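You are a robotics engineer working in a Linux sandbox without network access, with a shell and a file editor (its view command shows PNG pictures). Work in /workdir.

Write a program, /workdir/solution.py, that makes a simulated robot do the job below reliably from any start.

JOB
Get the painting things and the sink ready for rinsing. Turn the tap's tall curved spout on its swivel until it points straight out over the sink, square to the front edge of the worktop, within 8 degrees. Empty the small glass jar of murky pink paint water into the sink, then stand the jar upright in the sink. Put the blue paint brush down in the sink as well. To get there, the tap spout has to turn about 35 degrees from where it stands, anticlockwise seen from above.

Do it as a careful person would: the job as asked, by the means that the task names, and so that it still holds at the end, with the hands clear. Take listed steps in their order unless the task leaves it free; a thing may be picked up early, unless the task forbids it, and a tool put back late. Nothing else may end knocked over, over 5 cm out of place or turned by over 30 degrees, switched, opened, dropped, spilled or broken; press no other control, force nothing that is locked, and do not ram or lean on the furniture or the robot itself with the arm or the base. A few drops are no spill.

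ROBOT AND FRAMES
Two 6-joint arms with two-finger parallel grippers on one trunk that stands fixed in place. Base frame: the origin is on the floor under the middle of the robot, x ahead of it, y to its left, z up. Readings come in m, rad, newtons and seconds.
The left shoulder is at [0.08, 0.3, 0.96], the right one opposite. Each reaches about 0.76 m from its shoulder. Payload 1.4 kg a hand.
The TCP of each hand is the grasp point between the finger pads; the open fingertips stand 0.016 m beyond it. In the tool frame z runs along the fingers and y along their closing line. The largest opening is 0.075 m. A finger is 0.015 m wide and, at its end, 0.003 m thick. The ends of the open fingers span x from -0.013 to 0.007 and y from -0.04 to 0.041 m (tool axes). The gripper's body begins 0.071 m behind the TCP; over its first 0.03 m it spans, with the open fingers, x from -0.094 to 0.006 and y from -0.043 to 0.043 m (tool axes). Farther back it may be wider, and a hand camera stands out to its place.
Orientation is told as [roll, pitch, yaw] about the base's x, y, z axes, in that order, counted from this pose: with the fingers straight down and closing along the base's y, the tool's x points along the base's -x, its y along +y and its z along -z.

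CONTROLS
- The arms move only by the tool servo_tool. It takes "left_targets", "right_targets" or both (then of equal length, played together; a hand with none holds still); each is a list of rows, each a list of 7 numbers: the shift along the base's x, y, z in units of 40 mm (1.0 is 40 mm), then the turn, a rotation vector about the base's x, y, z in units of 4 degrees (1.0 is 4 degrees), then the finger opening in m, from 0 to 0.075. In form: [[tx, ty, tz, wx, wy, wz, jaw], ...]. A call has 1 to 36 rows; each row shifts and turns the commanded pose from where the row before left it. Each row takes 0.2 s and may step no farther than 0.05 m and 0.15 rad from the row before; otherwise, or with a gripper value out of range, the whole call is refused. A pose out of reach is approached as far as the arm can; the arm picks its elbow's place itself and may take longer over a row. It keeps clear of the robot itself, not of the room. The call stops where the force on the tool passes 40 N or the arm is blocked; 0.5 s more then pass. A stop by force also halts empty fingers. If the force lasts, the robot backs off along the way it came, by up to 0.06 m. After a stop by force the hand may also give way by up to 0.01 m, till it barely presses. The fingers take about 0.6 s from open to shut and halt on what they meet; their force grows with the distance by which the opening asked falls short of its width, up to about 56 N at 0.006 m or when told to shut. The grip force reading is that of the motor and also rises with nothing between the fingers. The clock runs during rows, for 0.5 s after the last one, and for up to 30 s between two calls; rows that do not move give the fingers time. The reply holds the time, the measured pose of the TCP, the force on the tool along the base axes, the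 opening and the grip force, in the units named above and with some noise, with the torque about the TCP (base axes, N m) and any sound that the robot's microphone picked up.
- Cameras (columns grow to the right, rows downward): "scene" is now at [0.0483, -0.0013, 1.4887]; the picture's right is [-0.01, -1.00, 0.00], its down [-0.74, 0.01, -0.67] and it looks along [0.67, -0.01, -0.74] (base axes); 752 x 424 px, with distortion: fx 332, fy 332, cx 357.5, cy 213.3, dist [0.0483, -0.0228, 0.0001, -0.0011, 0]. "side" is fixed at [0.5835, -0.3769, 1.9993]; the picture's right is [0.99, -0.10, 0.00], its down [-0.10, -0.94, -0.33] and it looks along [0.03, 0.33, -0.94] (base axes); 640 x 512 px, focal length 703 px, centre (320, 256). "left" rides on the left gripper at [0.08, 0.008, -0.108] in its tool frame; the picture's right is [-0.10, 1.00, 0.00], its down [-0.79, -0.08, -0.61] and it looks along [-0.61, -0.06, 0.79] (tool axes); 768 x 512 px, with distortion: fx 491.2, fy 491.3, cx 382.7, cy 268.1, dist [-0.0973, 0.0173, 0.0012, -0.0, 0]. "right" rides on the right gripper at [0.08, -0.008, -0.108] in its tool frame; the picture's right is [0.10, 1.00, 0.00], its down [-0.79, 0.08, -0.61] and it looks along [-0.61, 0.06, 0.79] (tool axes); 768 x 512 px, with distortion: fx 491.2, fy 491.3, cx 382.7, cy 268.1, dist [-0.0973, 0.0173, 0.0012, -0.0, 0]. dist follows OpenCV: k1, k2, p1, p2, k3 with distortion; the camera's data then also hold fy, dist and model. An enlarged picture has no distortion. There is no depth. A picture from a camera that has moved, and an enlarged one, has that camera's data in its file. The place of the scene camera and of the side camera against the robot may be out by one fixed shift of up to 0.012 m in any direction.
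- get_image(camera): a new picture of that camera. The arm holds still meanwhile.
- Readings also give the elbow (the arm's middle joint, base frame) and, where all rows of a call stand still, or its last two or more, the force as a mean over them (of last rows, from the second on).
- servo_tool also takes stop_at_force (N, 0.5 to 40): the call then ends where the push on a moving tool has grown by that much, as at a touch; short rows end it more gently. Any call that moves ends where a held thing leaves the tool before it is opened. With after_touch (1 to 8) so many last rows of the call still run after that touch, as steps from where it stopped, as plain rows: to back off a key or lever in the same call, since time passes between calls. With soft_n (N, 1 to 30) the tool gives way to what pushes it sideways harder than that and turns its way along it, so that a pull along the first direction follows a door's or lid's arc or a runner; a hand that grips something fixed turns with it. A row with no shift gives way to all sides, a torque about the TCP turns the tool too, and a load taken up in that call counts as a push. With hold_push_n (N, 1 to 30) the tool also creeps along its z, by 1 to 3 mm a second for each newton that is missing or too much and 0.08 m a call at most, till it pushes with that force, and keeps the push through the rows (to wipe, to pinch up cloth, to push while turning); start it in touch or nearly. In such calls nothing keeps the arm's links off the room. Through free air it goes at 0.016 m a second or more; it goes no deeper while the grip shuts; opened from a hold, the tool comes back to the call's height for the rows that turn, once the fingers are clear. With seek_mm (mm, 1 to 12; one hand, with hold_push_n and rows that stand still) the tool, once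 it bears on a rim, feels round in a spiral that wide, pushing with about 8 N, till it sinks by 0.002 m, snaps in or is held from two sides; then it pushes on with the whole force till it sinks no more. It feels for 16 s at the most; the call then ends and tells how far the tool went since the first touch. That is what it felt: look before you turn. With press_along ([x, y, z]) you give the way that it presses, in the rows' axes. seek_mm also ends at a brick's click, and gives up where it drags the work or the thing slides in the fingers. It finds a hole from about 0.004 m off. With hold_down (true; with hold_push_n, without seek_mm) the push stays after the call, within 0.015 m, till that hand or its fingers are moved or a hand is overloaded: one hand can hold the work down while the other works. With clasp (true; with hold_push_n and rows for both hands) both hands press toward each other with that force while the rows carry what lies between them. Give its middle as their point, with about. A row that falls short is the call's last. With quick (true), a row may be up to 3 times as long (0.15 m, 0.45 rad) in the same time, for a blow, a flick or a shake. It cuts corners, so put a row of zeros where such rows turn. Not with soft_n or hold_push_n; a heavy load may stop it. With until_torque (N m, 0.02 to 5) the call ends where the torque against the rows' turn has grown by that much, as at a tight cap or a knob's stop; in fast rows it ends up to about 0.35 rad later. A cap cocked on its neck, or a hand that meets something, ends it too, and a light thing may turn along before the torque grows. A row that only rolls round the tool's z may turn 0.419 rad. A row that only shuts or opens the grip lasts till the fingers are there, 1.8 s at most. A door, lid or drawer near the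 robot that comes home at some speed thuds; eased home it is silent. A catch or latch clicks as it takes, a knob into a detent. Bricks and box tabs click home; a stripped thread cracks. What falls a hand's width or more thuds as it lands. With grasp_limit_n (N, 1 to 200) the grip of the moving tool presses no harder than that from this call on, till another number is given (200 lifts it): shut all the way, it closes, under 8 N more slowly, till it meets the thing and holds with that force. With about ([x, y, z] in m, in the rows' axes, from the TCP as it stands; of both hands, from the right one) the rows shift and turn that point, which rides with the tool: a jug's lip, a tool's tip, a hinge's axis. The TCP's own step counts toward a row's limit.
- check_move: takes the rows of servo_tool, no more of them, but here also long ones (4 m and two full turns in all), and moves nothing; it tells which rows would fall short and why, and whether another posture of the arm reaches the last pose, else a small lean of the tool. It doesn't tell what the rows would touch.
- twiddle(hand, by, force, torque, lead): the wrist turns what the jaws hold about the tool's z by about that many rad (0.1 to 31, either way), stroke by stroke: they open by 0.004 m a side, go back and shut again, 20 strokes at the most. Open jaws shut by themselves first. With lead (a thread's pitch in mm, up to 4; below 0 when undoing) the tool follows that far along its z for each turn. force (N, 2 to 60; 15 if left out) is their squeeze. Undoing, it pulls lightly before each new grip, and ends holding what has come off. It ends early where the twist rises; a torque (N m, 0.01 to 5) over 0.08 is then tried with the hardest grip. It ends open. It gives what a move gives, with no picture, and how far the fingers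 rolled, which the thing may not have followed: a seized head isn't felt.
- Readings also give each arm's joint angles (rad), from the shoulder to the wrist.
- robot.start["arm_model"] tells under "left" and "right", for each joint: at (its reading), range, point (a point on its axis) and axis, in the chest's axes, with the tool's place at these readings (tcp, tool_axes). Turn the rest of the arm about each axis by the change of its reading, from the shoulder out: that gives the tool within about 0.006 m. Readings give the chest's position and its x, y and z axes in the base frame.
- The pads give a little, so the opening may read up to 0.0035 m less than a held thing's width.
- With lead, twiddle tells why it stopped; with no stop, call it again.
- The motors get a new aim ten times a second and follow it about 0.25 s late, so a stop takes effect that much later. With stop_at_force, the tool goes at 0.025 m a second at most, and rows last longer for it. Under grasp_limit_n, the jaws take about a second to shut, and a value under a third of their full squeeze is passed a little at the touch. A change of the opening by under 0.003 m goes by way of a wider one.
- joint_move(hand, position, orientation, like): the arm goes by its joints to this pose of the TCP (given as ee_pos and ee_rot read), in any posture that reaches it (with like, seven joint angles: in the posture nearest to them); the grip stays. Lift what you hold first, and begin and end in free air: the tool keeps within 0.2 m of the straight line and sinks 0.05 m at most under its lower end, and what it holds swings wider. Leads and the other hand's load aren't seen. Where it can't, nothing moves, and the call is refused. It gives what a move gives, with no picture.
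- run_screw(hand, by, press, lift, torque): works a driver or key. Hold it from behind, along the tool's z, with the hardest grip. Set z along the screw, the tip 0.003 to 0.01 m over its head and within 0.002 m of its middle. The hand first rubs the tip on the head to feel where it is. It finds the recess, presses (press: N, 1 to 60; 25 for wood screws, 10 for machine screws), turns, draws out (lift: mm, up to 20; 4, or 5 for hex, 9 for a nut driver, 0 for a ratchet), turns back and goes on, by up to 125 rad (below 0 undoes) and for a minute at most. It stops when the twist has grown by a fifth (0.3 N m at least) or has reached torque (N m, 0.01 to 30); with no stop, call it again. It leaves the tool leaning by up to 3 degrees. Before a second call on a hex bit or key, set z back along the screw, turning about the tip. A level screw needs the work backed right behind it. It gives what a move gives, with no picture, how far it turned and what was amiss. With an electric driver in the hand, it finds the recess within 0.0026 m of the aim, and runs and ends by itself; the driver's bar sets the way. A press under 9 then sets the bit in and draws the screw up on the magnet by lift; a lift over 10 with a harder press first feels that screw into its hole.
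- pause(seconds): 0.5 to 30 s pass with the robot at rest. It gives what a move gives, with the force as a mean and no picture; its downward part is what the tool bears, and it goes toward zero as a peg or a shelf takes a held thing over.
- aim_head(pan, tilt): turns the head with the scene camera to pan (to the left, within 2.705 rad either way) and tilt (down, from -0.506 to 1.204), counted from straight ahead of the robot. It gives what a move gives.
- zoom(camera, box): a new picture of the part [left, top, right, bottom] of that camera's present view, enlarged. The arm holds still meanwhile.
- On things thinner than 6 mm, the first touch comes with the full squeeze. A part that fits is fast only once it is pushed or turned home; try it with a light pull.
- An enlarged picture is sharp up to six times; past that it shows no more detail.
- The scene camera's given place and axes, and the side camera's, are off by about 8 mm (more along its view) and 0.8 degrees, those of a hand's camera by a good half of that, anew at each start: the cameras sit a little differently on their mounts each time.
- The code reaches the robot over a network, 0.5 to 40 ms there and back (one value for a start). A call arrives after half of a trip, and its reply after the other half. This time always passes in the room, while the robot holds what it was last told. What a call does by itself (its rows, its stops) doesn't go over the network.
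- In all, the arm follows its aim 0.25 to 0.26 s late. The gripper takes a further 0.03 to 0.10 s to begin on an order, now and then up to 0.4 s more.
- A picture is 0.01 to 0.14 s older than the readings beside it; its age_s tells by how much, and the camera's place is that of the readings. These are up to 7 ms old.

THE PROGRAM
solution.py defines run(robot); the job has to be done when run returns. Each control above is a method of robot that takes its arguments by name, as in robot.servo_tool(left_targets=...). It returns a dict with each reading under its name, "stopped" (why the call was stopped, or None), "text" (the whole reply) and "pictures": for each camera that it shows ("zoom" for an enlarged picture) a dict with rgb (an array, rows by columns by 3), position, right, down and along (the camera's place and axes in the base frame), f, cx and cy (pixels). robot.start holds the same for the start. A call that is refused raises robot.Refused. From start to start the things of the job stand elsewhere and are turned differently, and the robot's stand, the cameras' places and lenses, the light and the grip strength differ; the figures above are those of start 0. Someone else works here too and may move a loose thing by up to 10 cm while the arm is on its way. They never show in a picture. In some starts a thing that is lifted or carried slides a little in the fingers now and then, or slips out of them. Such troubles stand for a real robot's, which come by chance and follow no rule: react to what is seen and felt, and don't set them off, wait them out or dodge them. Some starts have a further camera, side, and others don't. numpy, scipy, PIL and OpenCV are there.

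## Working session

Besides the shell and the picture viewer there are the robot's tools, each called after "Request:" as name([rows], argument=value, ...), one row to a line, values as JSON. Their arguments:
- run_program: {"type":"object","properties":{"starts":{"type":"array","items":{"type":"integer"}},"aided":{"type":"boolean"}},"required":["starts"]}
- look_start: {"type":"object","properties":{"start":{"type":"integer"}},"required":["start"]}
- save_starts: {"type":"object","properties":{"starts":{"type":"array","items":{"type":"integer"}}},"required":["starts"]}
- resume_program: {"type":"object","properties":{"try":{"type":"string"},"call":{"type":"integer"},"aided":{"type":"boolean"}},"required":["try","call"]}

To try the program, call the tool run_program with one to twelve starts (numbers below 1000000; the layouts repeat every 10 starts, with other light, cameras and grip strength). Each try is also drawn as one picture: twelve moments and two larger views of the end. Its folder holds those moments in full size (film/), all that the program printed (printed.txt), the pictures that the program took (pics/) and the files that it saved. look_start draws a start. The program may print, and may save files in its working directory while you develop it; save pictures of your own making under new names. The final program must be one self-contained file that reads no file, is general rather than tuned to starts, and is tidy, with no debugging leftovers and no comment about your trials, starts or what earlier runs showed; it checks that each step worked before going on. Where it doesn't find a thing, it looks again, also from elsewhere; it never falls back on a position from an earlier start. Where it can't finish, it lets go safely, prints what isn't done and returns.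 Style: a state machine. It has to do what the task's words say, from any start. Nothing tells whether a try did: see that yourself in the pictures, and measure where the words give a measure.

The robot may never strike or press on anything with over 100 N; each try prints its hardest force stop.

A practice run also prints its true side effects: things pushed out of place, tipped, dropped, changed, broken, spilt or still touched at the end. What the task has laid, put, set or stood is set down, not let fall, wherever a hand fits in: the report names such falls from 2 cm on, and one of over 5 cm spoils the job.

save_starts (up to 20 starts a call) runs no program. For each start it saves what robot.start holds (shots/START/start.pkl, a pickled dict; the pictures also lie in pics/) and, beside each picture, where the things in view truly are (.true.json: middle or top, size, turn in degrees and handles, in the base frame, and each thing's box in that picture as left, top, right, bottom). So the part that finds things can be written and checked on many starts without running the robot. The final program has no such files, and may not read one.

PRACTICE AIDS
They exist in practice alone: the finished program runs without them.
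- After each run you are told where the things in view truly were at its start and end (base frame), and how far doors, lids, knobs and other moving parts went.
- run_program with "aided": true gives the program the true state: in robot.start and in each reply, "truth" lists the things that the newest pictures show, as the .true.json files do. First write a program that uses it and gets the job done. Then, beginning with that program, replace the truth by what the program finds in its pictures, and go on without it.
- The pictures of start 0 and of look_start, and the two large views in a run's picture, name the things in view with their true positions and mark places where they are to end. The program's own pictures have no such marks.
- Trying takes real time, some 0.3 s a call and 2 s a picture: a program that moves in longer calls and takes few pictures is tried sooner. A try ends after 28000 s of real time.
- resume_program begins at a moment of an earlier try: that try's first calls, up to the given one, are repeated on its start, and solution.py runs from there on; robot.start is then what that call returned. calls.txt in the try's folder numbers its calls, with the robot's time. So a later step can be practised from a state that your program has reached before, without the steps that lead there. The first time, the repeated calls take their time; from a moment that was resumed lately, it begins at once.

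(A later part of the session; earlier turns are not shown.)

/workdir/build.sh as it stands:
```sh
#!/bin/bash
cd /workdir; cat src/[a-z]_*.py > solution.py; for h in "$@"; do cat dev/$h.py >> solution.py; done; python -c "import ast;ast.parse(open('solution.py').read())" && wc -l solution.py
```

```bash
cd /workdir && cat src/e_robot.py src/f_plans.py
```

```text
# ---------------------------------------------------------------------------------------------
# The head and the arms
# ---------------------------------------------------------------------------------------------

class Setback(Exception):
    """A step did not work out."""


class Head:
    """The head camera. Its error is the shift and turn that take it into the sink's frame."""

    TILT = 0.74
    DOUBT = np.diag([0.06, 0.2, 0.012, 0.03, 0.03, 0.04]) ** 2

    def __init__(self, robot):
        self.robot = robot
        self.error = np.array([-0.65, 0, 0, 0, 0, 0.0])
        self.pan = self.whole = None

    @property
    def base(self):
        return self.error[:3] * [1, 1, 0]

    def aim(self, pan):
        """Turn the head and calibrate it against the sink. False if the sink is not made out."""
        if pan != self.pan:
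            self.robot.aim_head(pan=float(pan), tilt=self.TILT)
            self.robot.pause(seconds=0.5)
            view = self._picture()
            error, _, share = calibrate(view.nudged, view.whiteness(), SINK_OUTLINE, self.error, self.DOUBT)
            self.pan = None
            if share > 0.7:
                self.pan, self.error, self.whole = pan, error, view.nudged(error)
        return pan == self.pan

    def _picture(self):
        return View(self.robot.get_image(camera="scene")["pictures"]["scene"])

    def look(self):
        return self._picture().nudged(self.error)

    def zoom(self, point, radius):
        pixels = np.clip(self.whole.project(point + radius * ALL_WAYS), 0, self.whole.rgb.shape[1::-1])
        box = [int(edge) for edge in (*pixels.min(0), *pixels.max(0))]
        return View(self.robot.zoom(camera="scene", box=box)["pictures"]["zoom"]).nudged(self.error)


class Arm:
    """One arm. Its error holds six joint offsets, the base's place, and its camera's shift and turn."""

    DOUBT = np.diag([0.012, 0.01, 0.015, 0.045, 0.025, 0.05, 0.018, 0.015, 0.004] + [0.006] * 3 + [0.005] * 3) ** 2
    DRIFT = np.diag([0.002] * 6 + [0.001] * 3 + [0.0002] * 6) ** 2
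    PARKED = np.array([-0.9, -0.7, 1.9, 1.2, np.pi / 2, 0.0])
    BRISK, GENTLE, SLOW = 0.03, 0.015, 0.005

    def __init__(self, robot, side):
        self.robot, self.side = robot, side
        self.model = Kinematics(robot.start["arm_model"][side], np.array(robot.start["chest position"]))
        self.error, self.doubt = np.zeros(15), self.DOUBT
        self._read(robot.start)
        self.command = self.goal = self.joints
        self.jaw, self.weight, self.load = OPEN, 0.0, np.zeros((0, 4))
        view, (position, axes) = View(robot.start["pictures"][side]), self.reading
        self.camera = view.placed(axes.T @ (view.position - position), axes.T @ view.axes)

    def _read(self, reply):
        axes = Rotation.from_euler("xyz", reply[f"{self.side}_ee_rot"]).as_matrix() @ FINGERS_DOWN
        self.reading = np.array(reply[f"{self.side}_ee_pos"]), axes
        self.gap = reply[f"{self.side}_finger_gap"]

    # Where the arm truly is.

    @property
    def joints(self):
        return self.model.inverse(*self.reading)

    @property
    def pose(self):
        return self.pose_at(self.joints, self.error)

    @property
    def shoulder(self):
        return self.model.base + self.error[6:9]

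    @property
    def hand(self):
        return np.vstack([hand_balls(self.gap), self.load])

    def pose_at(self, joints, error):
        position, axes = self.model.forward(joints + error[:6])
        return position + error[6:9], axes

    def joints_for(self, position, axes):
        return self.model.inverse(position - self.error[6:9], axes) - self.error[:6]

    def balls(self, joints, hand):
        middles, radii = self.model.balls(joints + self.error[:6], hand)
        return middles + self.error[6:9], radii

    def clearance(self, joints, room, hand):
        middles, radii = self.balls(joints, hand)
        from_trunk = length((middles - self.error[6:9])[..., :2]) - TRUNK_RADIUS
        return (np.minimum(room.distance(middles), from_trunk) - radii).min(-1)

    # Looking.

    def view_at(self, view, joints, error):
        (position, axes), mount = self.pose_at(joints, error), self.camera.nudged(error[9:])
        return view.placed(position + axes @ mount.position, axes @ mount.axes)

    def look(self):
        view = View(self.robot.get_image(camera=self.side)["pictures"][self.side])
        axes = view.axes @ self.camera.axes.T
        self.reading = view.position - axes @ self.camera.position, axes
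        return self.view_at(view, self.joints, self.error)

    def hidden_pixels(self):
        return finger_mask(self.camera.nudged(self.error[9:]), self.gap)

    def calibrate_camera(self, view):
        """Learn from the fingers in a picture how the camera sits on the hand."""
        return self._learn(lambda error: self.camera.nudged(error[9:]), view.whiteness(), finger_outline(self.gap))

    def calibrate_joints(self, view):
        """Learn from the sink in a picture, just taken, where the arm truly is."""
        joints, image = self.joints, np.where(self.hidden_pixels(), np.nan, view.whiteness())
        return self._learn(lambda error: self.view_at(view, joints, error), image, SINK_OUTLINE)

    def _learn(self, place, image, outline):
        error, doubt, share = calibrate(place, image, outline, self.error, self.doubt + self.DRIFT)
        if share > 0.7:
            self.error, self.doubt = error, doubt
        return share > 0.7

    # Moving.

    def _play(self, postures, **options):
        positions, axes = self.model.forward(np.vstack([self.command, postures]))
        spins = np.degrees(turn_vector(axes[1:] @ np.swapaxes(axes[:-1], 1, 2)))
        rows = np.column_stack([np.diff(positions, axis=0) / 0.04, spins / 4, [self.jaw] * len(spins)]).tolist()
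        self.command = postures[-1]
        for first in range(0, len(rows), 36):
            reply = self.robot.servo_tool(**{f"{self.side}_targets": rows[first:first + 36]}, **options)
            self._read(reply)
            if reply["stopped"] or any("out of reach" in key for key in reply):
                self.command = self.goal = self.joints
                raise Setback(f"the {self.side} arm stopped: {reply['stopped'] or 'out of reach'}")

    def move(self, postures, pace, weight=None):
        """Move through postures, easing in and out, with pace as the step of a row.

        The joints are soft, so they are led by as much as the weight in the hand pulls them back.
        """
        postures = np.vstack([self.goal, postures])
        positions, axes = self.model.forward(postures)
        legs = np.max([length(np.diff(positions, axis=0)), np.abs(np.diff(postures, axis=0)).max(1) / 3.5,
                       length(turn_vector(axes[1:] @ np.swapaxes(axes[:-1], 1, 2))) / 3.5], axis=0)
        marks = np.r_[0, np.cumsum(legs + 1e-9)]
        part = np.cumsum(np.convolve(np.ones(int(np.ceil(marks[-1] / pace))), [1, 1, 1, 0, 0]))
        part = part / part[-1]
        steps = np.transpose([np.interp(part * marks[-1], marks, joint) for joint in postures.T])
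        old_lead = self.command - self.goal - self.weight * self.model.sag(self.goal)
        weights = self.weight + part * (0 if weight is None else weight - self.weight)
        self.goal, self.weight = steps[-1], weights[-1]
        self._play(steps + times(weights, self.model.sag(steps)) + times(1 - part, old_lead))

    def follow(self, positions, axes, pace=GENTLE, weight=None):
        """Move in straight lines through one pose or several."""
        position, now = self.pose_at(self.goal, self.error)
        positions, axes = np.vstack([position, positions]), np.vstack([[now], np.reshape(axes, (-1, 3, 3))])
        marks, fine = np.arange(len(positions)), np.arange(1, 8 * len(positions) - 7) / 8
        positions = np.transpose([np.interp(fine, marks, axis) for axis in positions.T])
        self.move(self.joints_for(positions, Slerp(marks, Rotation.from_matrix(axes))(fine).as_matrix()), pace, weight)

    def settle(self, within=0.0015, most=0.05):
        """Lead the joints against their friction, by most rad at the most, till the hand is at its goal."""
        start = self.command
        for _ in range(4):
            if length(self.pose[0] - self.pose_at(self.goal, self.error)[0]) < within:
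                break
            command = np.clip(self.command + 0.75 * (self.goal - self.joints), start - most, start + most)
            self._play(self.command + times([0.3, 0.6, 0.85, 1, 1], command - self.command))

    def set_jaw(self, opening, force=200):
        self.jaw = opening
        self._play([self.command] * 5, grasp_limit_n=force)

    def travel(self, goal, room):
        """Go to a posture by a smooth way round whatever is in the room."""
        start, part, rng = self.goal, np.linspace(0, 1, 31), np.random.default_rng(0)

        def way(bows):
            return start + times(part, goal - start) + np.sin(np.pi * np.outer(part, [1, 2])) @ bows.reshape(-1, 2, 6)

        def score(bows):
            joints = way(bows)
            cramped = (np.maximum(1 - self.clearance(joints, room, self.hand) / 0.06, 0) ** 4
                       + np.maximum(1 - self.model.slack(joints) / 0.1, 0) ** 4)
            return -cramped.sum(1) - 0.3 * (bows ** 2).sum(1)

        for spread in (0.15, 0.3, 0.5):
            guesses = np.linspace(0, spread, 60)[:, None] * rng.standard_normal((60, 12))
            joints = way(evolve(score, guesses, 30, rng)[0])[0]
            clear, slack = self.clearance(joints, room, self.hand), self.model.slack(joints)
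            if clear.min() > min(0.015, *clear[[0, -1]]) - 0.003 and slack.min() >= min(0.01, *slack[[0, -1]]):
                return self.move(joints[1:], self.BRISK)
        raise Setback(f"the {self.side} arm has no free way")

    def rise(self):
        """Lift the camera straight up, leaning the hand no more than the wrist needs."""
        position, axes = self.pose
        camera, sideways = position + axes @ self.camera.position, np.cross(position - self.shoulder, UP)
        cameras = camera + times(np.linspace(0, max(1.2 - camera[2], 0), 13)[np.r_[0, 0:13]], UP)
        leant = turn(times(np.linspace(0, 1.4, 71), unit(sideways))) @ axes
        positions = cameras[:, None] - leant @ self.camera.position
        slack = self.model.slack(self.joints_for(positions, np.broadcast_to(leant, (14, 71, 3, 3))))
        least = np.minimum(slack, 0.1).argmax(1)
        self.follow(positions[np.arange(14), least], leant[least])

    def park(self, room):
        if not np.allclose(self.goal, self.PARKED):
            self.travel(self.PARKED, room)


# ---------------------------------------------------------------------------------------------
# Planning
# ---------------------------------------------------------------------------------------------

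@dataclass(eq=False)
class Way:
    """Poses for one hand to take in turn. At an ease of 1 it keeps 15 mm and 0.1 rad to spare."""

    arm: Arm
    positions: np.ndarray
    axes: np.ndarray
    ease: float
    worth: float

    def __getitem__(self, index):
        return self.positions[index], self.axes[index]

    @property
    def first_joints(self):
        return self.arm.joints_for(*self[0])

    def shifted(self, shift):
        return replace(self, positions=self.positions + shift)

    def leading_to(self, *later):
        """The same way, judged together with those that have to follow it."""
        ways = (self, *later)
        return replace(self, ease=min(way.ease for way in ways), worth=sum(way.worth for way in ways))


def best_way(arm, room, positions, axes, hand, liking=0.0):
    """The best of many ways, given as arrays of ways by poses."""
    axes = np.broadcast_to(axes, (*positions.shape, 3))
    joints = arm.joints_for(positions, axes)
    ease = arm.model.slack(joints).min(1) / 0.1
    within = ease > 0
    if within.any():
        ease[within] = np.minimum(ease[within], arm.clearance(joints[within], room, hand).min(1) / 0.015)
    worth = liking - 4 * np.exp(-1.5 * ease) - 0.3 * np.abs(np.diff(joints, axis=1)).max((1, 2)) ** 2
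    best = worth.argmax()
    return Way(arm, positions[best], axes[best], ease[best], worth[best])


def choose(ways, purpose):
    possible = [way for way in ways if way.ease > LEAST_EASE]
    if not possible:
        raise Setback(f"no hand can {purpose}")
    return max(possible, key=lambda way: way.worth)


def lookouts(arm, room, points, rng):
    """Safe postures high over the worktop, and which of the points the hand camera shows in each."""
    joints = rng.uniform([-0.3, -0.5, 0.8, -0.2, 0.7, -1.7], [0.9, 0.9, 2.2, 1.4, 2.4, 1.7], (1500, 6))
    joints = joints[(arm.clearance(joints, room, arm.hand) > 0.08) & (arm.pose_at(joints, arm.error)[0][:, 2] < 1.25)]
    free = 1.0 - arm.hidden_pixels()
    views = [arm.view_at(arm.camera, posture, arm.error) for posture in joints]
    return joints, np.array([view.shows(points, 30) & (sample(free, view.project(points)) > 0.5) for view in views])


def plan_calibration(arm, room, rng):
    """The posture whose picture of the sink tells the most about the arm's errors."""
    joints, shown = lookouts(arm, room, SINK_OUTLINE.points, rng)

    def gain(k):
        pixels, normals = SINK_OUTLINE.in_view(arm.view_at(arm.camera, joints[k], arm.error))
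        views = [arm.view_at(arm.camera, joints[k], arm.error + 1e-5 * step) for step in np.eye(15)]
        effect = np.array([((view.project(SINK_OUTLINE.points) - pixels) * normals).sum(1)[shown[k]] for view in views])
        information = np.linalg.slogdet(np.eye(15) + arm.doubt @ effect @ effect.T / 1e-9)[1]
        return information - length(joints[k] - arm.joints)

    return joints[max(np.argsort(-shown.sum(1))[:60], key=gain)]


def plan_swing(arm, room):
    """Poses: before the nozzle, round it along its arc as far toward straight as the arm can, and off it."""
    skew, lean, height, left_over = combinations(np.radians([-15, 0, 15]), np.radians(np.arange(70, 121, 5)),
                                                 [0.014, 0.03], np.linspace(0, 0.7, 8))
    angles = np.linspace(room.spout, left_over * room.spout, 8, axis=1)[:, np.r_[0, 0:8, 7]]
    nozzle = TAP - 2 * BEND_RADIUS * heading(angles) + times(NOZZLE_Z + height[:, None], UP)
    yaw = bearing(nozzle - arm.shoulder) + skew[:, None]
    positions = nozzle - times([0.06] + [0.0] * 8 + [0.06], heading(yaw))
    liking = -1.0 * (left_over > 0) - 2 * left_over - 0.1 * np.abs(lean - np.pi / 2) - 0.1 * np.abs(skew)
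    return best_way(arm, room, positions, tool_axes(yaw, lean[:, None]), palm_balls(OPEN), liking)


def held_jar(lean):
    """The jar in tool axes, when its neck is gripped at this lean."""
    axis = tool_axes(0.0, lean).T @ UP
    return Jar(NECK_GRIP * axis, axis)


def plan_jar_pick(arm, room, lean):
    """Poses: looking down on the rim, drawn back, level with the neck, round the neck, and lifted."""
    yaw = np.radians(np.arange(-120, 121, 5))[:, None]
    neck = room.jar.rim - NECK_GRIP * UP
    positions = neck - times([0.02, 0.055, 0.05, 0, 0], heading(yaw)) + times([0.065, 0.04, 0, 0, CARRY_Z - neck[2]], UP)
    liking = -0.1 * np.abs(yaw[:, 0] - bearing(neck - arm.shoulder))
    axes = tool_axes(yaw, [0.45, 0.8, lean, lean, lean])
    return best_way(arm, room.without_jar(), positions, axes, hand_balls(OPEN), liking)


def plan_pour(arm, room, start, jar):
    """Poses: from start over the bowl and down, then from the fifth on tipping the held jar over its lip."""
    x, y, z, swing, skew = combinations(np.linspace(-0.09, 0.06, 4), np.linspace(-0.13, 0.13, 6), [0.88, 0.93, 0.98],
                                        np.radians(np.arange(-120, 121, 15)), np.radians(np.arange(-45, 46, 15)))
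    forward = heading(bearing(start[1][:, 2]) + swing + skew)
    lip = np.column_stack([x, y, z])
    upright = turn(times(swing, UP)) @ start[1]
    from_lip = -RIM_RADIUS * forward - upright @ jar.rim
    over = (lip + from_lip) * [1, 1, 0] + start[0][2] * UP
    part = np.linspace(0.25, 1, 4)
    tips = turn(times(np.linspace(0, POUR_TILT, 9), np.cross(UP, forward)[:, None]))
    positions = np.hstack([start[0] + times(part, (over - start[0])[:, None]),
                           lip[:, None] + apply(tips, from_lip[:, None])])
    axes = np.hstack([turn(times(np.outer(swing, part), UP)) @ start[1], tips @ upright[:, None]])
    liking = 2 * np.minimum(inside_bowl(lip, BOWL_TOP), 0.14) - (z - 0.88) - 0.3 * skew ** 2 - 0.03 * np.abs(swing)
    hand = np.vstack([hand_balls(OPEN), balls_at([jar.rim - 0.045 * jar.axis], 0.05)])
    return best_way(arm, room.without_jar(), positions, axes, hand, liking)


def plan_jar_stand(arm, room, lean):
    """Poses: over a spot of the bowl's floor that leaves room for the brush, just over it, down, and off."""
    x, y, yaw = combinations(np.linspace(-0.09, 0.1, 9), np.linspace(-0.145, 0.145, 13),
                             np.radians(np.arange(-90, 91, 10)))
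    foot = np.column_stack([x, y, 0 * x + FLOOR_Z])
    flat = length(foot - DRAIN) > DRAIN_RADIUS + JAR_RADIUS + 0.012
    foot, yaw = foot[flat], yaw[flat, None]
    positions = (foot[:, None] + times(JAR_HEIGHT - NECK_GRIP + np.array([0.08, 0.02, 0, 0.05]), UP)
                 - times([0, 0, 0, 0.02], heading(yaw)))
    liking = 2 * np.minimum(length(foot - [-0.05, 0.03, FLOOR_Z]), 0.2)
    return best_way(arm, room.without_jar(), positions, tool_axes(yaw, lean), hand_balls(OPEN), liking)


def brush_poses(points, axes, heights):
    """Where the TCP is when the fingertips are at these heights over points of a level surface."""
    tips = np.array(list(itertools.product((-0.007, FINGER_EDGE), (-0.006, 0.006), [FINGERTIP])))
    down = points - 0.012 * axes[:, :, 2] * [1, 1, 0] - times((axes[:, 2] @ tips.T).min(1), UP)
    return down[:, None] + times(heights, UP), axes[:, None]


def plan_brush_pick(arm, room, brush, lean):
    """Poses: looking down on the brush, just over it, round its middle, and lifted."""
    flip, bank = combinations([0, np.pi], np.radians(np.arange(-24, 25, 4)))
    positions, axes = brush_poses(brush.middle, tool_axes(brush.direction + flip, lean, bank), [0, 0.02, 0, 0.04])
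    positions[:, 0] = brush.middle - axes[:, 0] @ IN_VIEW
    return best_way(arm, room, positions, axes, palm_balls(BRUSH_GAP), -6 * bank ** 2 - 0.3 * lean ** 2)


def plan_brush_lay(arm, room, lean):
    """Poses: over a free place of the bowl's floor, just over it, down, and off."""
    x, y, yaw, bank = combinations(np.linspace(-0.09, 0.06, 7), np.linspace(-0.14, 0.14, 11),
                                   np.radians(np.arange(-105, 106, 15)), np.radians(np.arange(-30, 31, 10)))
    middle = np.column_stack([x, y, 0 * x + FLOOR_Z])
    line = middle[:, None] + times(np.linspace(-0.5, 0.5, 9) * BRUSH_LENGTH, heading(yaw)[:, None])
    free = (room.distance(line + 0.03 * UP).min(1) > 0.029) & (length(middle - DRAIN) > DRAIN_RADIUS + 0.015)
    liking = -1.5 * bank ** 2 - 0.6 * (line[..., 0].min(1) < -0.045)
    poses = brush_poses(middle[free], tool_axes(yaw[free], lean, bank[free]), [0.07, 0.018, 0, 0.06])
    return best_way(arm, room, *poses, palm_balls(BRUSH_GAP), liking[free])
```

```bash
cd /workdir && cat src/g_job.py; cat dev/hooks.py dev/hooks_pics.py; cat brief.sh show.sh
```

```text
# ---------------------------------------------------------------------------------------------
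# The job
# ---------------------------------------------------------------------------------------------

class State(Enum):
    RAISE_ARMS = auto()
    FIND_SINK = auto()
    CALIBRATE = auto()
    SURVEY = auto()
    TURN_SPOUT = auto()
    PICK_JAR = auto()
    EMPTY_JAR = auto()
    STAND_JAR = auto()
    PICK_BRUSH = auto()
    LAY_BRUSH = auto()
    RECOVER = auto()
    GIVE_UP = auto()
    DONE = auto()


class Job:
    """Each state is a method of the same name that returns the next state.

    SURVEY follows every step: it looks at the result and picks the first step that is not done.
    A Setback in any state leads to RECOVER, which frees the hands and goes back to SURVEY.
    """

    MOST_SURVEYS = 10

    def __init__(self, robot):
        self.robot, self.rng = robot, np.random.default_rng(0)
        self.head, self.arms = Head(robot), [Arm(robot, "left"), Arm(robot, "right")]
        self.room, self.brush, self.water = Room(0.0, []), None, True
        self.arm = self.lean = self.pour = self.lay = self.pan = None
        self.visits = Counter()

    def run(self):
        state = State.RAISE_ARMS
        while state is not State.DONE:
            self.visits[state] += 1
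            try:
                state = getattr(self, state.name.lower())()
            except (Setback, self.robot.Refused) as setback:
                print(f"{state.name}: {setback}")
                state = {State.RECOVER: State.GIVE_UP, State.GIVE_UP: State.DONE}.get(state, State.RECOVER)

    def raise_arms(self):
        for arm in self.arms:
            arm.calibrate_camera(View(self.robot.start["pictures"][arm.side]))
            arm.rise()
            arm.move(np.linspace(arm.goal, arm.PARKED, 12), arm.BRISK)
        return State.FIND_SINK

    def find_sink(self):
        if not any(self.head.aim(pan) for pan in (self.robot.start["head pan, tilt"][0], 0.0, -0.4, 0.4)):
            return State.GIVE_UP
        self.pan = bearing([0, 0.15, 0] - self.head.base)
        for arm in self.arms:
            arm.error[6:9] = self.head.base
        self.look_round()
        return State.CALIBRATE

    def calibrate(self):
        for arm in self.arms:
            good = 0
            for _ in range(8):
                arm.travel(plan_calibration(arm, self.room, self.rng), self.room)
                view = arm.look()
                arm.calibrate_camera(view)
                good += arm.calibrate_joints(view)
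                if good == 4:
                    break
            arm.park(self.room)
        return State.SURVEY

    def look_round(self):
        if not self.head.aim(self.pan):
            raise Setback("the sink is not in sight")
        view = self.head.look()
        spout = find_spout(self.head.zoom(TAP + [-BEND_RADIUS, 0, BEND_Z], 0.2))
        rim = find_water(view)
        self.water = rim is not None
        if rim is None and self.room.jar:
            rim = self.room.jar.rim
        jar = fit_rim(self.head.zoom(rim, 0.1), rim, np.array([0.025, 0.025, 0])) if rim is not None else None
        self.brush = find_brush(view) or find_brush(self.head.zoom(DRAIN, 0.25))
        known = [thing.balls() for thing in (jar, self.brush) if thing]
        known += [balls_at(*arm.balls(arm.joints, arm.hand)) for arm in self.arms]
        self.room = Room(spout, find_clutter(view, np.vstack(known)), jar)

    def survey(self):
        for arm in self.arms:
            arm.park(self.room)
        self.look_round()
        if self.visits[State.SURVEY] > self.MOST_SURVEYS or None in (self.room.spout, self.room.jar, self.brush):
            return State.GIVE_UP
        if abs(self.room.spout) > np.radians(3):
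            return State.TURN_SPOUT
        if self.water or not self.room.jar.in_sink:
            return State.PICK_JAR
        return State.DONE if self.brush.in_sink else State.PICK_BRUSH

    def turn_spout(self):
        swing = choose([plan_swing(arm, self.room) for arm in self.arms], "reach the spout")
        arm = self.arm = swing.arm
        arm.travel(swing.first_joints, self.room)
        arm.follow(*swing[1])
        arm.settle(0.003)
        arm.set_jaw(0.0, force=20)
        if abs(arm.gap - 2 * TUBE_RADIUS) > 0.009:
            raise Setback("the fingers missed the spout")
        arm.follow(*swing[2:-1], arm.SLOW)
        arm.settle(0.003, most=0.2)
        arm.move(arm.joints, arm.SLOW)
        arm.set_jaw(OPEN)
        arm.follow(*swing[-1])
        self.room.spout = bearing(TAP - swing.positions[-2])
        return State.SURVEY

    def pick_jar(self):
        options = {}
        for arm, lean in itertools.product(self.arms, np.radians([52, 58, 64])):
            pick = plan_jar_pick(arm, self.room, lean)
            pour, stand = plan_pour(arm, self.room, pick[4], held_jar(lean)), plan_jar_stand(arm, self.room, lean)
            options[pick.leading_to(pour, stand)] = lean, pour, stand
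        pick = choose(options, "take the jar")
        self.lean, self.pour, self.lay = options[pick]
        arm = self.arm = pick.arm
        arm.travel(pick.first_joints, self.room)
        seen = fit_rim(arm.look(), self.room.jar.rim, np.array([0.01, 0.01, 0.008]))
        if seen is None:
            raise Setback("the jar is no longer there")
        pick = pick.shifted(seen.rim - self.room.jar.rim)
        arm.follow(*pick[1:3])
        arm.settle()
        fit_rim(arm.look(), seen.rim, np.array([0.01, 0.01, 0.005]))
        arm.follow(*pick[3], arm.SLOW)
        arm.settle()
        fit_rim(arm.look(), seen.rim, np.array([0.01, 0.01, 0.005]))
        arm.set_jaw(0.0)
        if not 0.06 < arm.gap < 0.072:
            raise Setback("the fingers missed the jar's neck")
        arm.load, self.room.jar = held_jar(self.lean).balls(), None
        arm.follow(*pick[4], arm.SLOW, FULL_WEIGHT)
        arm.settle(0.006)
        return State.EMPTY_JAR

    def empty_jar(self):
        arm = self.arm
        arm.follow(*self.pour[:5])
        arm.follow(*self.pour[5:8])
        arm.follow(*self.pour[8:], weight=EMPTY_WEIGHT)
        self.robot.pause(seconds=2)
        arm.follow(*self.pour[:3:-1], arm.BRISK)
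        return State.STAND_JAR

    def stand_jar(self):
        arm, stand = self.arm, self.lay
        arm.travel(stand.first_joints, self.room)
        arm.follow(*stand[1:3], arm.SLOW)
        arm.follow(*stand[2], weight=0.0)
        arm.set_jaw(OPEN)
        arm.load, self.room.jar = np.zeros((0, 4)), Jar(stand.positions[2] + NECK_GRIP * UP, UP)
        arm.follow(*stand[3], arm.SLOW)
        return State.SURVEY

    def pick_brush(self):
        options = {}
        between = Brush(np.array([(WORKTOP_FRONT + DECK_FRONT) / 2, self.head.base[1], WORKTOP_Z]), np.pi / 2)
        for arm, lean in itertools.product(self.arms, np.radians([-12, 0, 12, 24, 34, 42])):
            pick = plan_brush_pick(arm, self.room, self.brush, lean)
            relay = plan_brush_pick(arm, self.room, between, lean)
            for lay in (plan_brush_lay(arm, self.room, lean), replace(relay, worth=relay.worth - 1.2)):
                options[pick.leading_to(lay)] = lay
        pick = choose(options, "take the brush")
        arm = self.arm = pick.arm
        self.lay = options[pick]
        arm.travel(pick.first_joints, self.room)
        seen = find_brush(arm.look())
        arm.set_jaw(BRUSH_GAP)
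        arm.follow(*pick[1])
        arm.follow(*pick[2], arm.SLOW)
        arm.settle(most=0.025)
        arm.set_jaw(0.0)
        if not 0.002 < arm.gap < 0.012:
            raise Setback("the fingers missed the brush")
        position, axes = arm.pose
        arm.load = balls_at((self.brush.balls()[::3, :3] - position) @ axes, 0.008)
        arm.follow(*pick[3], arm.SLOW)
        return State.LAY_BRUSH

    def lay_brush(self):
        arm, lay = self.arm, self.lay
        arm.travel(lay.first_joints, self.room)
        arm.follow(*lay[1])
        arm.follow(*lay[2], arm.SLOW)
        arm.settle(0.003, most=0.025)
        arm.set_jaw(0.018)
        arm.load = np.zeros((0, 4))
        arm.follow(*lay[3])
        arm.set_jaw(OPEN)
        return State.SURVEY

    def recover(self):
        arm = self.arm
        if arm:
            arm.set_jaw(OPEN)
            arm.load, arm.weight = np.zeros((0, 4)), 0.0
        return State.SURVEY

    def give_up(self):
        print("gave up")
        return State.DONE


def run(robot):
    Job(robot).run()


# ---- development hooks ----
np.set_printoptions(precision=1, suppress=True, linewidth=220)
_N = [0]
def _wrap(owner, name, after=None, before=None):
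    f = owner[name] if isinstance(owner, dict) else getattr(owner, name)
    def g(*a, **k):
        if before: before(*a, **k)
        r = f(*a, **k)
        if after: after(r, *a, **k)
        return r
    owner.__setitem__(name, g) if isinstance(owner, dict) else setattr(owner, name, g)
class _Robot:
    def __init__(s, r): s.r = r; s.start = r.start; s.Refused = r.Refused
    def __getattr__(s, n):
        def f(**k):
            _N[0] += 1
            return getattr(s.r, n)(**k)
        return f
_KNOWN = ('t', 'text', 'pictures', 'stopped', 'chest position', 'chest axes', 'head pan, tilt', 'truth')
def _rd(r, a, reply):
    if not hasattr(a, 'command'): return
    extra = {k: v for k, v in reply.items() if k not in _KNOWN and not k.startswith(("left_", "right_")) and "allow" not in k}
    print(f"   #{_N[0]} t{reply['t']:.0f} {a.side[0]} at", a.pose[0] * 1e3, 'miss', (a.pose[0] - a.pose_at(a.goal, a.error)[0]) * 1e3, 'qlag', ((a.command - a.joints - a.weight * a.model.sag(a.goal)) * 1e3).astype(int), ''.join('-0+'[int(d) + 1] for d in a._dir),
          'F', np.array(reply[a.side + '_ft_force']).round().astype(int), f"gap {a.gap*1e3:.1f} {reply[a.side + '_gripper_force']}", str(reply["stopped"] or "")[:70], {k: v for k, v in extra.items() if "stopped" not in k} or "")
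def _pl(a, postures, **k):
    a._dir = getattr(a, '_dir', np.zeros(6))
    for d in np.diff(np.vstack([a.command, postures]), axis=0): a._dir = np.where(np.abs(d) > 3e-4, np.sign(d), a._dir)
_wrap(Arm, '_play', before=_pl)
_wrap(Arm, '_read', _rd)
for _s in State:
    if _s is not State.DONE: _wrap(Job, _s.name.lower(), before=lambda j, n=_s.name: print('==', n))
_wrap(globals(), 'calibrate', lambda r, place, im, o, e, d: print(f'   #{_N[0]} cal {len(o.points)} share {r[2]:.2f}', r[0] * 1e3, 'moved', (place(r[0]).position - place(e).position) * 1e3))
_wrap(globals(), 'fit_rim', lambda r, v, g, s: print(f'   #{_N[0]} rim', r and (r.rim * 1e3, (r.rim - g) * 1e3, rim_scorer(v, g, 0.0003)(r.rim[None]) * 100)))
_wrap(globals(), 'find_brush', lambda r, v: print(f'   #{_N[0]} brush', r and (r.middle * 1e3, round(np.degrees(r.direction)))))
_wrap(globals(), 'find_spout', lambda r, v: print(f'   #{_N[0]} spout', r if r is None else round(np.degrees(r), 1)))
_wrap(globals(), 'choose', lambda r, w, p: print('   choose', p, r.arm.side, round(r.ease, 2), round(r.worth, 2), 'lean', round(np.degrees(np.arccos(-r.axes[0][2, 2]))), 'bank', round(np.degrees(np.arcsin(r.axes[0][2, 1])))))
_VIEWS = []
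def _keep(kind):
    def f(v, *a):
        d = dict(v.__dict__); d['rgb'] = cv2.imencode('.png', v.rgb)[1]; _VIEWS.append((kind, _N[0], d, a))
    return f
for _n in ('fit_rim', 'find_brush', 'find_spout'): _wrap(globals(), _n, before=_keep(_n))
def run(robot):
    import pickle
    try:
        Job(_Robot(robot)).run()
    finally:
        pickle.dump(_VIEWS, open('views.pkl', 'wb'))
        print(' ' * 2500)
def _snap(j):
    j.head.zoom(j.arm.pose[0], 0.16); j.robot.get_image(camera=j.arm.side)
for _n in ('pick_jar', 'empty_jar', 'pick_brush'): _wrap(Job, _n, lambda r, j: _snap(j))
#!/bin/bash
for d in /workdir/runs/$1*; do echo "## $(basename $d): $(grep '^==' $d/printed.txt | sed 's/== //; s/RAISE_ARMS//; s/FIND_SINK//; s/CALIBRATE//; s/SURVEY/./' | tr '\n' ' ')"; echo "   shares $(grep 'cal 342' $d/printed.txt | sed 's/.*share //; s/ .*//' | tr '\n' ' ')"; grep -v '^ \|^==' $d/printed.txt | cut -c1-150; grep -o "#[0-9]* .*{.*}" $d/printed.txt | sed 's/ at .*{/ {/' | cut -c1-150; if [ -n "$2" ]; then grep -E "$2" $d/printed.txt | sed 's/  */ /g; s/array//g; s/, dtype=float32//; s/\[ /[/g; s/[()]//g' | tr '\n' ';'; echo; fi; done
#!/bin/bash
# show.sh run [from-regex] [to-regex]
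sed 's/  */ /g; s/array//g; s/, dtype=float32//; s/\[ /[/g' /workdir/runs/$1*/printed.txt | sed -n "/${2:-RAISE}/,/${3:-ZZZ}/p" | grep -v "cal 94"
```

```bash
cd /workdir && bash build.sh hooks && ls runs | tail -12 && bash show.sh 008_start7 LAY_BRUSH RECOVER && bash show.sh 008_start1 PICK_JAR STAND_JAR
```

```text
1257 solution.py
005_start7
006_start0
007_start1
007_start2
007_start3
008_start1
008_start4
008_start5
008_start6
008_start7
008_start8
008_start9
== LAY_BRUSH
 #93 t228 r at [-43.8 -6. 830.1] miss [-0.4 0.7 2.5] qlag [0 11 -15 11 6 -6] ++--+- F [4 2 1] gap 7.1 53.4 
 #94 t230 r at [-43. -6.1 783.8] miss [0.4 0.6 8.2] qlag [1 19 -10 0 6 -4] +++-+- F [-4 -2 2] gap 7.1 52.8 
 #95 t232 r at [-42.4 -5.7 766.2] miss [1. 0.9 8.7] qlag [1 19 -10 3 6 -3] +++-+- F [1 1 1] gap 7.1 53.5 
 #96 t234 r at [-42.3 -6.2 760.8] miss [1.2 0.5 3.2] qlag [0 24 -18 13 3 -5] ++-++- F [-8 -4 2] gap 7.1 53.4 
 #97 t235 r at [-41.8 -6.1 760.5] miss [1.7 0.6 2.9] qlag [0 27 -19 19 2 -6] ++-+-- F [-7 -3 2] gap 7.1 52.8 
 #98 t236 r at [-40.4 -5.9 760.8] miss [3.1 0.7 3.3] qlag [1 18 3 8 3 -3] ++-+-- F [3 2 2] gap 7.1 53.1 
 #99 t238 r at [-39.4 -5. 760.6] miss [4.1 1.7 3.1] qlag [1 22 -4 31 3 0] +-+--+ F [8 3 2] gap 7.1 52.9 
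 #100 t240 r at [-35.3 -4.2 764.3] miss [8.1 2.5 6.7] qlag [2 26 -6 48 1 0] +-+--+ F [0 0 0] gap 17.9 0.1 {'right hand out of reach, approached as far as the arm can': "row 1 (row 1: the arm can't take that pose from this posture; short by 0.0 m and 0.052 rad)"}
LAY_BRUSH: the right arm stopped: out of reach
== RECOVER
== PICK_JAR
 choose take the jar right 1.8 -0.02 lean 26 bank 0
 #49 t124 r at [-301. 21.5 1063.4] miss [-4.8 -2.5 -1.6] qlag [6 11 -12 -8 0 9] ++---+ F [-3 -1 -2] gap 74.4 0.0 
 #50 rim (([-274.9, 28.2, 1005.2]), ([1.4, 2.5, 0.2]), ([82.4]))
 #51 t129 r at [-326.2 23.1 1001.6] miss [-1.4 -0.8 1.3] qlag [2 -5 15 -22 0 3] +-+--+ F [1 -1 2] gap 74.4 0.0 
 #52 t131 r at [-325.5 23.1 1000.7] miss [-0.8 -0.8 0.4] qlag [9 0 12 -21 7 7] +-+--+ F [0 -1 2] gap 74.4 0.0 
 #53 rim (([-270.4, 28.6, 1009.9]), ([4.6, 0.4, 4.7]), ([71.3]))
 #54 t135 r at [-278.3 26.5 998. ] miss [-3.4 -1.7 -2.3] qlag [4 17 -13 -5 0 5] ++--++ F [-5 1 0] gap 74.6 0.6 
 #55 t137 r at [-276.7 27.5 998.9] miss [-1.8 -0.7 -1.4] qlag [3 21 -16 -6 -1 7] ++--++ F [-5 -1 0] gap 74.6 1.8 
 #56 t138 r at [-274.8 28.1 1000.1] miss [0.1 -0.1 -0.2] qlag [4 18 -14 -6 0 10] ++---+ F [-5 -1 -1] gap 74.6 1.3 
 #57 rim (([-276. , 22.8, 1005.6]), ([-1.1, -5.5, 0.4]), ([46.6]))
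 #58 t140 r at [-271.5 28.3 1007.6] miss [3.4 0.1 7.3] qlag [4 15 1 0 0 10] ++---+ F [-2 0 2] gap 66.1 56.5 
 #59 t143 r at [-275.5 27.6 1025.3] miss [-0.6 -0.6 -5. ] qlag [7 -4 -9 2 10 2] ---+-- F [0 1 -4] gap 66.1 56.4 
== EMPTY_JAR
 #62 t146 r at [-182.5 18.2 1052.6] miss [-139.7 11.8 127.6] qlag [34 957 -751 304 537 607] -++-++ F [2 0 1] gap 0.0 43.1 stopped in row 12 (right hand): the held thing left the tool; the comm 
EMPTY_JAR: the right arm stopped: stopped in row 12 (right hand): the held thing left the tool; the commanded pose is now the measured one
== RECOVER
 #63 t148 r at [-182.6 17.8 1052.6] miss [-0.1 -0.4 0. ] qlag [0 15 18 65 -9 -2] -++-++ F [2 1 1] gap 74.9 0.0 
== SURVEY
 #64 t153 r at [-456.1 -141.9 1095.2] miss [-0.2 -1.5 -2.6] qlag [7 0 -11 9 4 10] ---+-- F [1 1 -1] gap 74.9 0.0 
 #66 spout -1.5
 #67 rim (([-235.9, 17.1, 1005. ]), ([-10. , 4.2, 0. ]), ([70.5]))
 #67 brush (([-175.3, 285.4, 910. ]), -3)
== PICK_JAR
 choose take the jar right 1.85 -0.01 lean 26 bank 0
 #68 t159 r at [-257.3 14.4 1064.1] miss [-1.4 -2.7 -0.9] qlag [8 7 -10 3 1 6] ++-+-- F [-3 -1 -2] gap 74.9 0.0 
 #69 rim (([-241.1, 19.6, 1011.5]), ([-5.2, 2.4, 6.5]), ([70.2]))
 #70 t164 r at [-292. 18.5 1007.4] miss [-1. -1.1 0.9] qlag [11 0 6 -12 14 5] +-+-+- F [2 -2 2] gap 74.9 0.2 
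 #71 t166 r at [-291.8 18.8 1006.5] miss [-0.8 -0.8 -0.1] qlag [16 2 6 -15 20 7] +-+-++ F [2 -1 2] gap 74.9 0.1 
 #72 rim None
 #73 t170 r at [-246.6 18.3 1001.4] miss [-5.5 -1.3 -5.1] qlag [4 13 -16 -11 3 1] -+---- F [-3 0 -2] gap 74.9 0.1 
 #74 t171 r at [-241.2 18.9 1006.6] miss [-0.2 -0.7 0.1] qlag [6 11 -13 -8 5 4] ++--++ F [-2 0 0] gap 74.9 0.0 
 #75 rim None
 #76 t173 r at [-240.1 18.5 1008.1] miss [0.9 -1.1 1.6] qlag [7 10 -10 -5 5 8] ++--++ F [-3 0 2] gap 65.6 56.8 
 #77 t176 r at [-242.4 19. 1028.9] miss [-1.4 -0.6 -7.6] qlag [4 -4 -16 5 6 5] ---+-+ F [1 1 -6] gap 65.7 56.7 
 #78 t177 r at [-242.2 19.3 1035.2] miss [-1.2 -0.3 -1.3] qlag [7 0 -16 1 12 7] +--+++ F [1 0 -4] gap 65.7 56.8 
== EMPTY_JAR
 #81 t185 r at [1.3 -58. 912.6] miss [-0.3 -0.6 37.6] qlag [0 64 41 -91 -4 -5] -++--- F [3 0 -1] gap 65.6 57.2 
 #82 t187 r at [0.6 -58. 881.6] miss [-1. -0.6 6.6] qlag [1 19 -12 5 0 1] -++--- F [-2 1 -2] gap 65.6 57.7 
 #83 t191 r at [2.3 -50.9 904.1] miss [-1. 0.1 3.8] qlag [4 19 -21 16 15 -11] ++-++- F [-7 0 -4] gap 65.6 57.0 
 #84 t198 r at [14.1 -13.6 911.2] miss [0.3 -1.6 1.7] qlag [2 11 0 -20 21 -26] +-+-+- F [1 0 0] gap 65.6 55.9 
 #86 t206 r at [0.9 -57.9 876.6] miss [-0.7 -0.5 1.6] qlag [0 6 -2 -6 -4 15] -++--+ F [4 -1 -1] gap 65.1 55.3 
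== STAND_JAR
```

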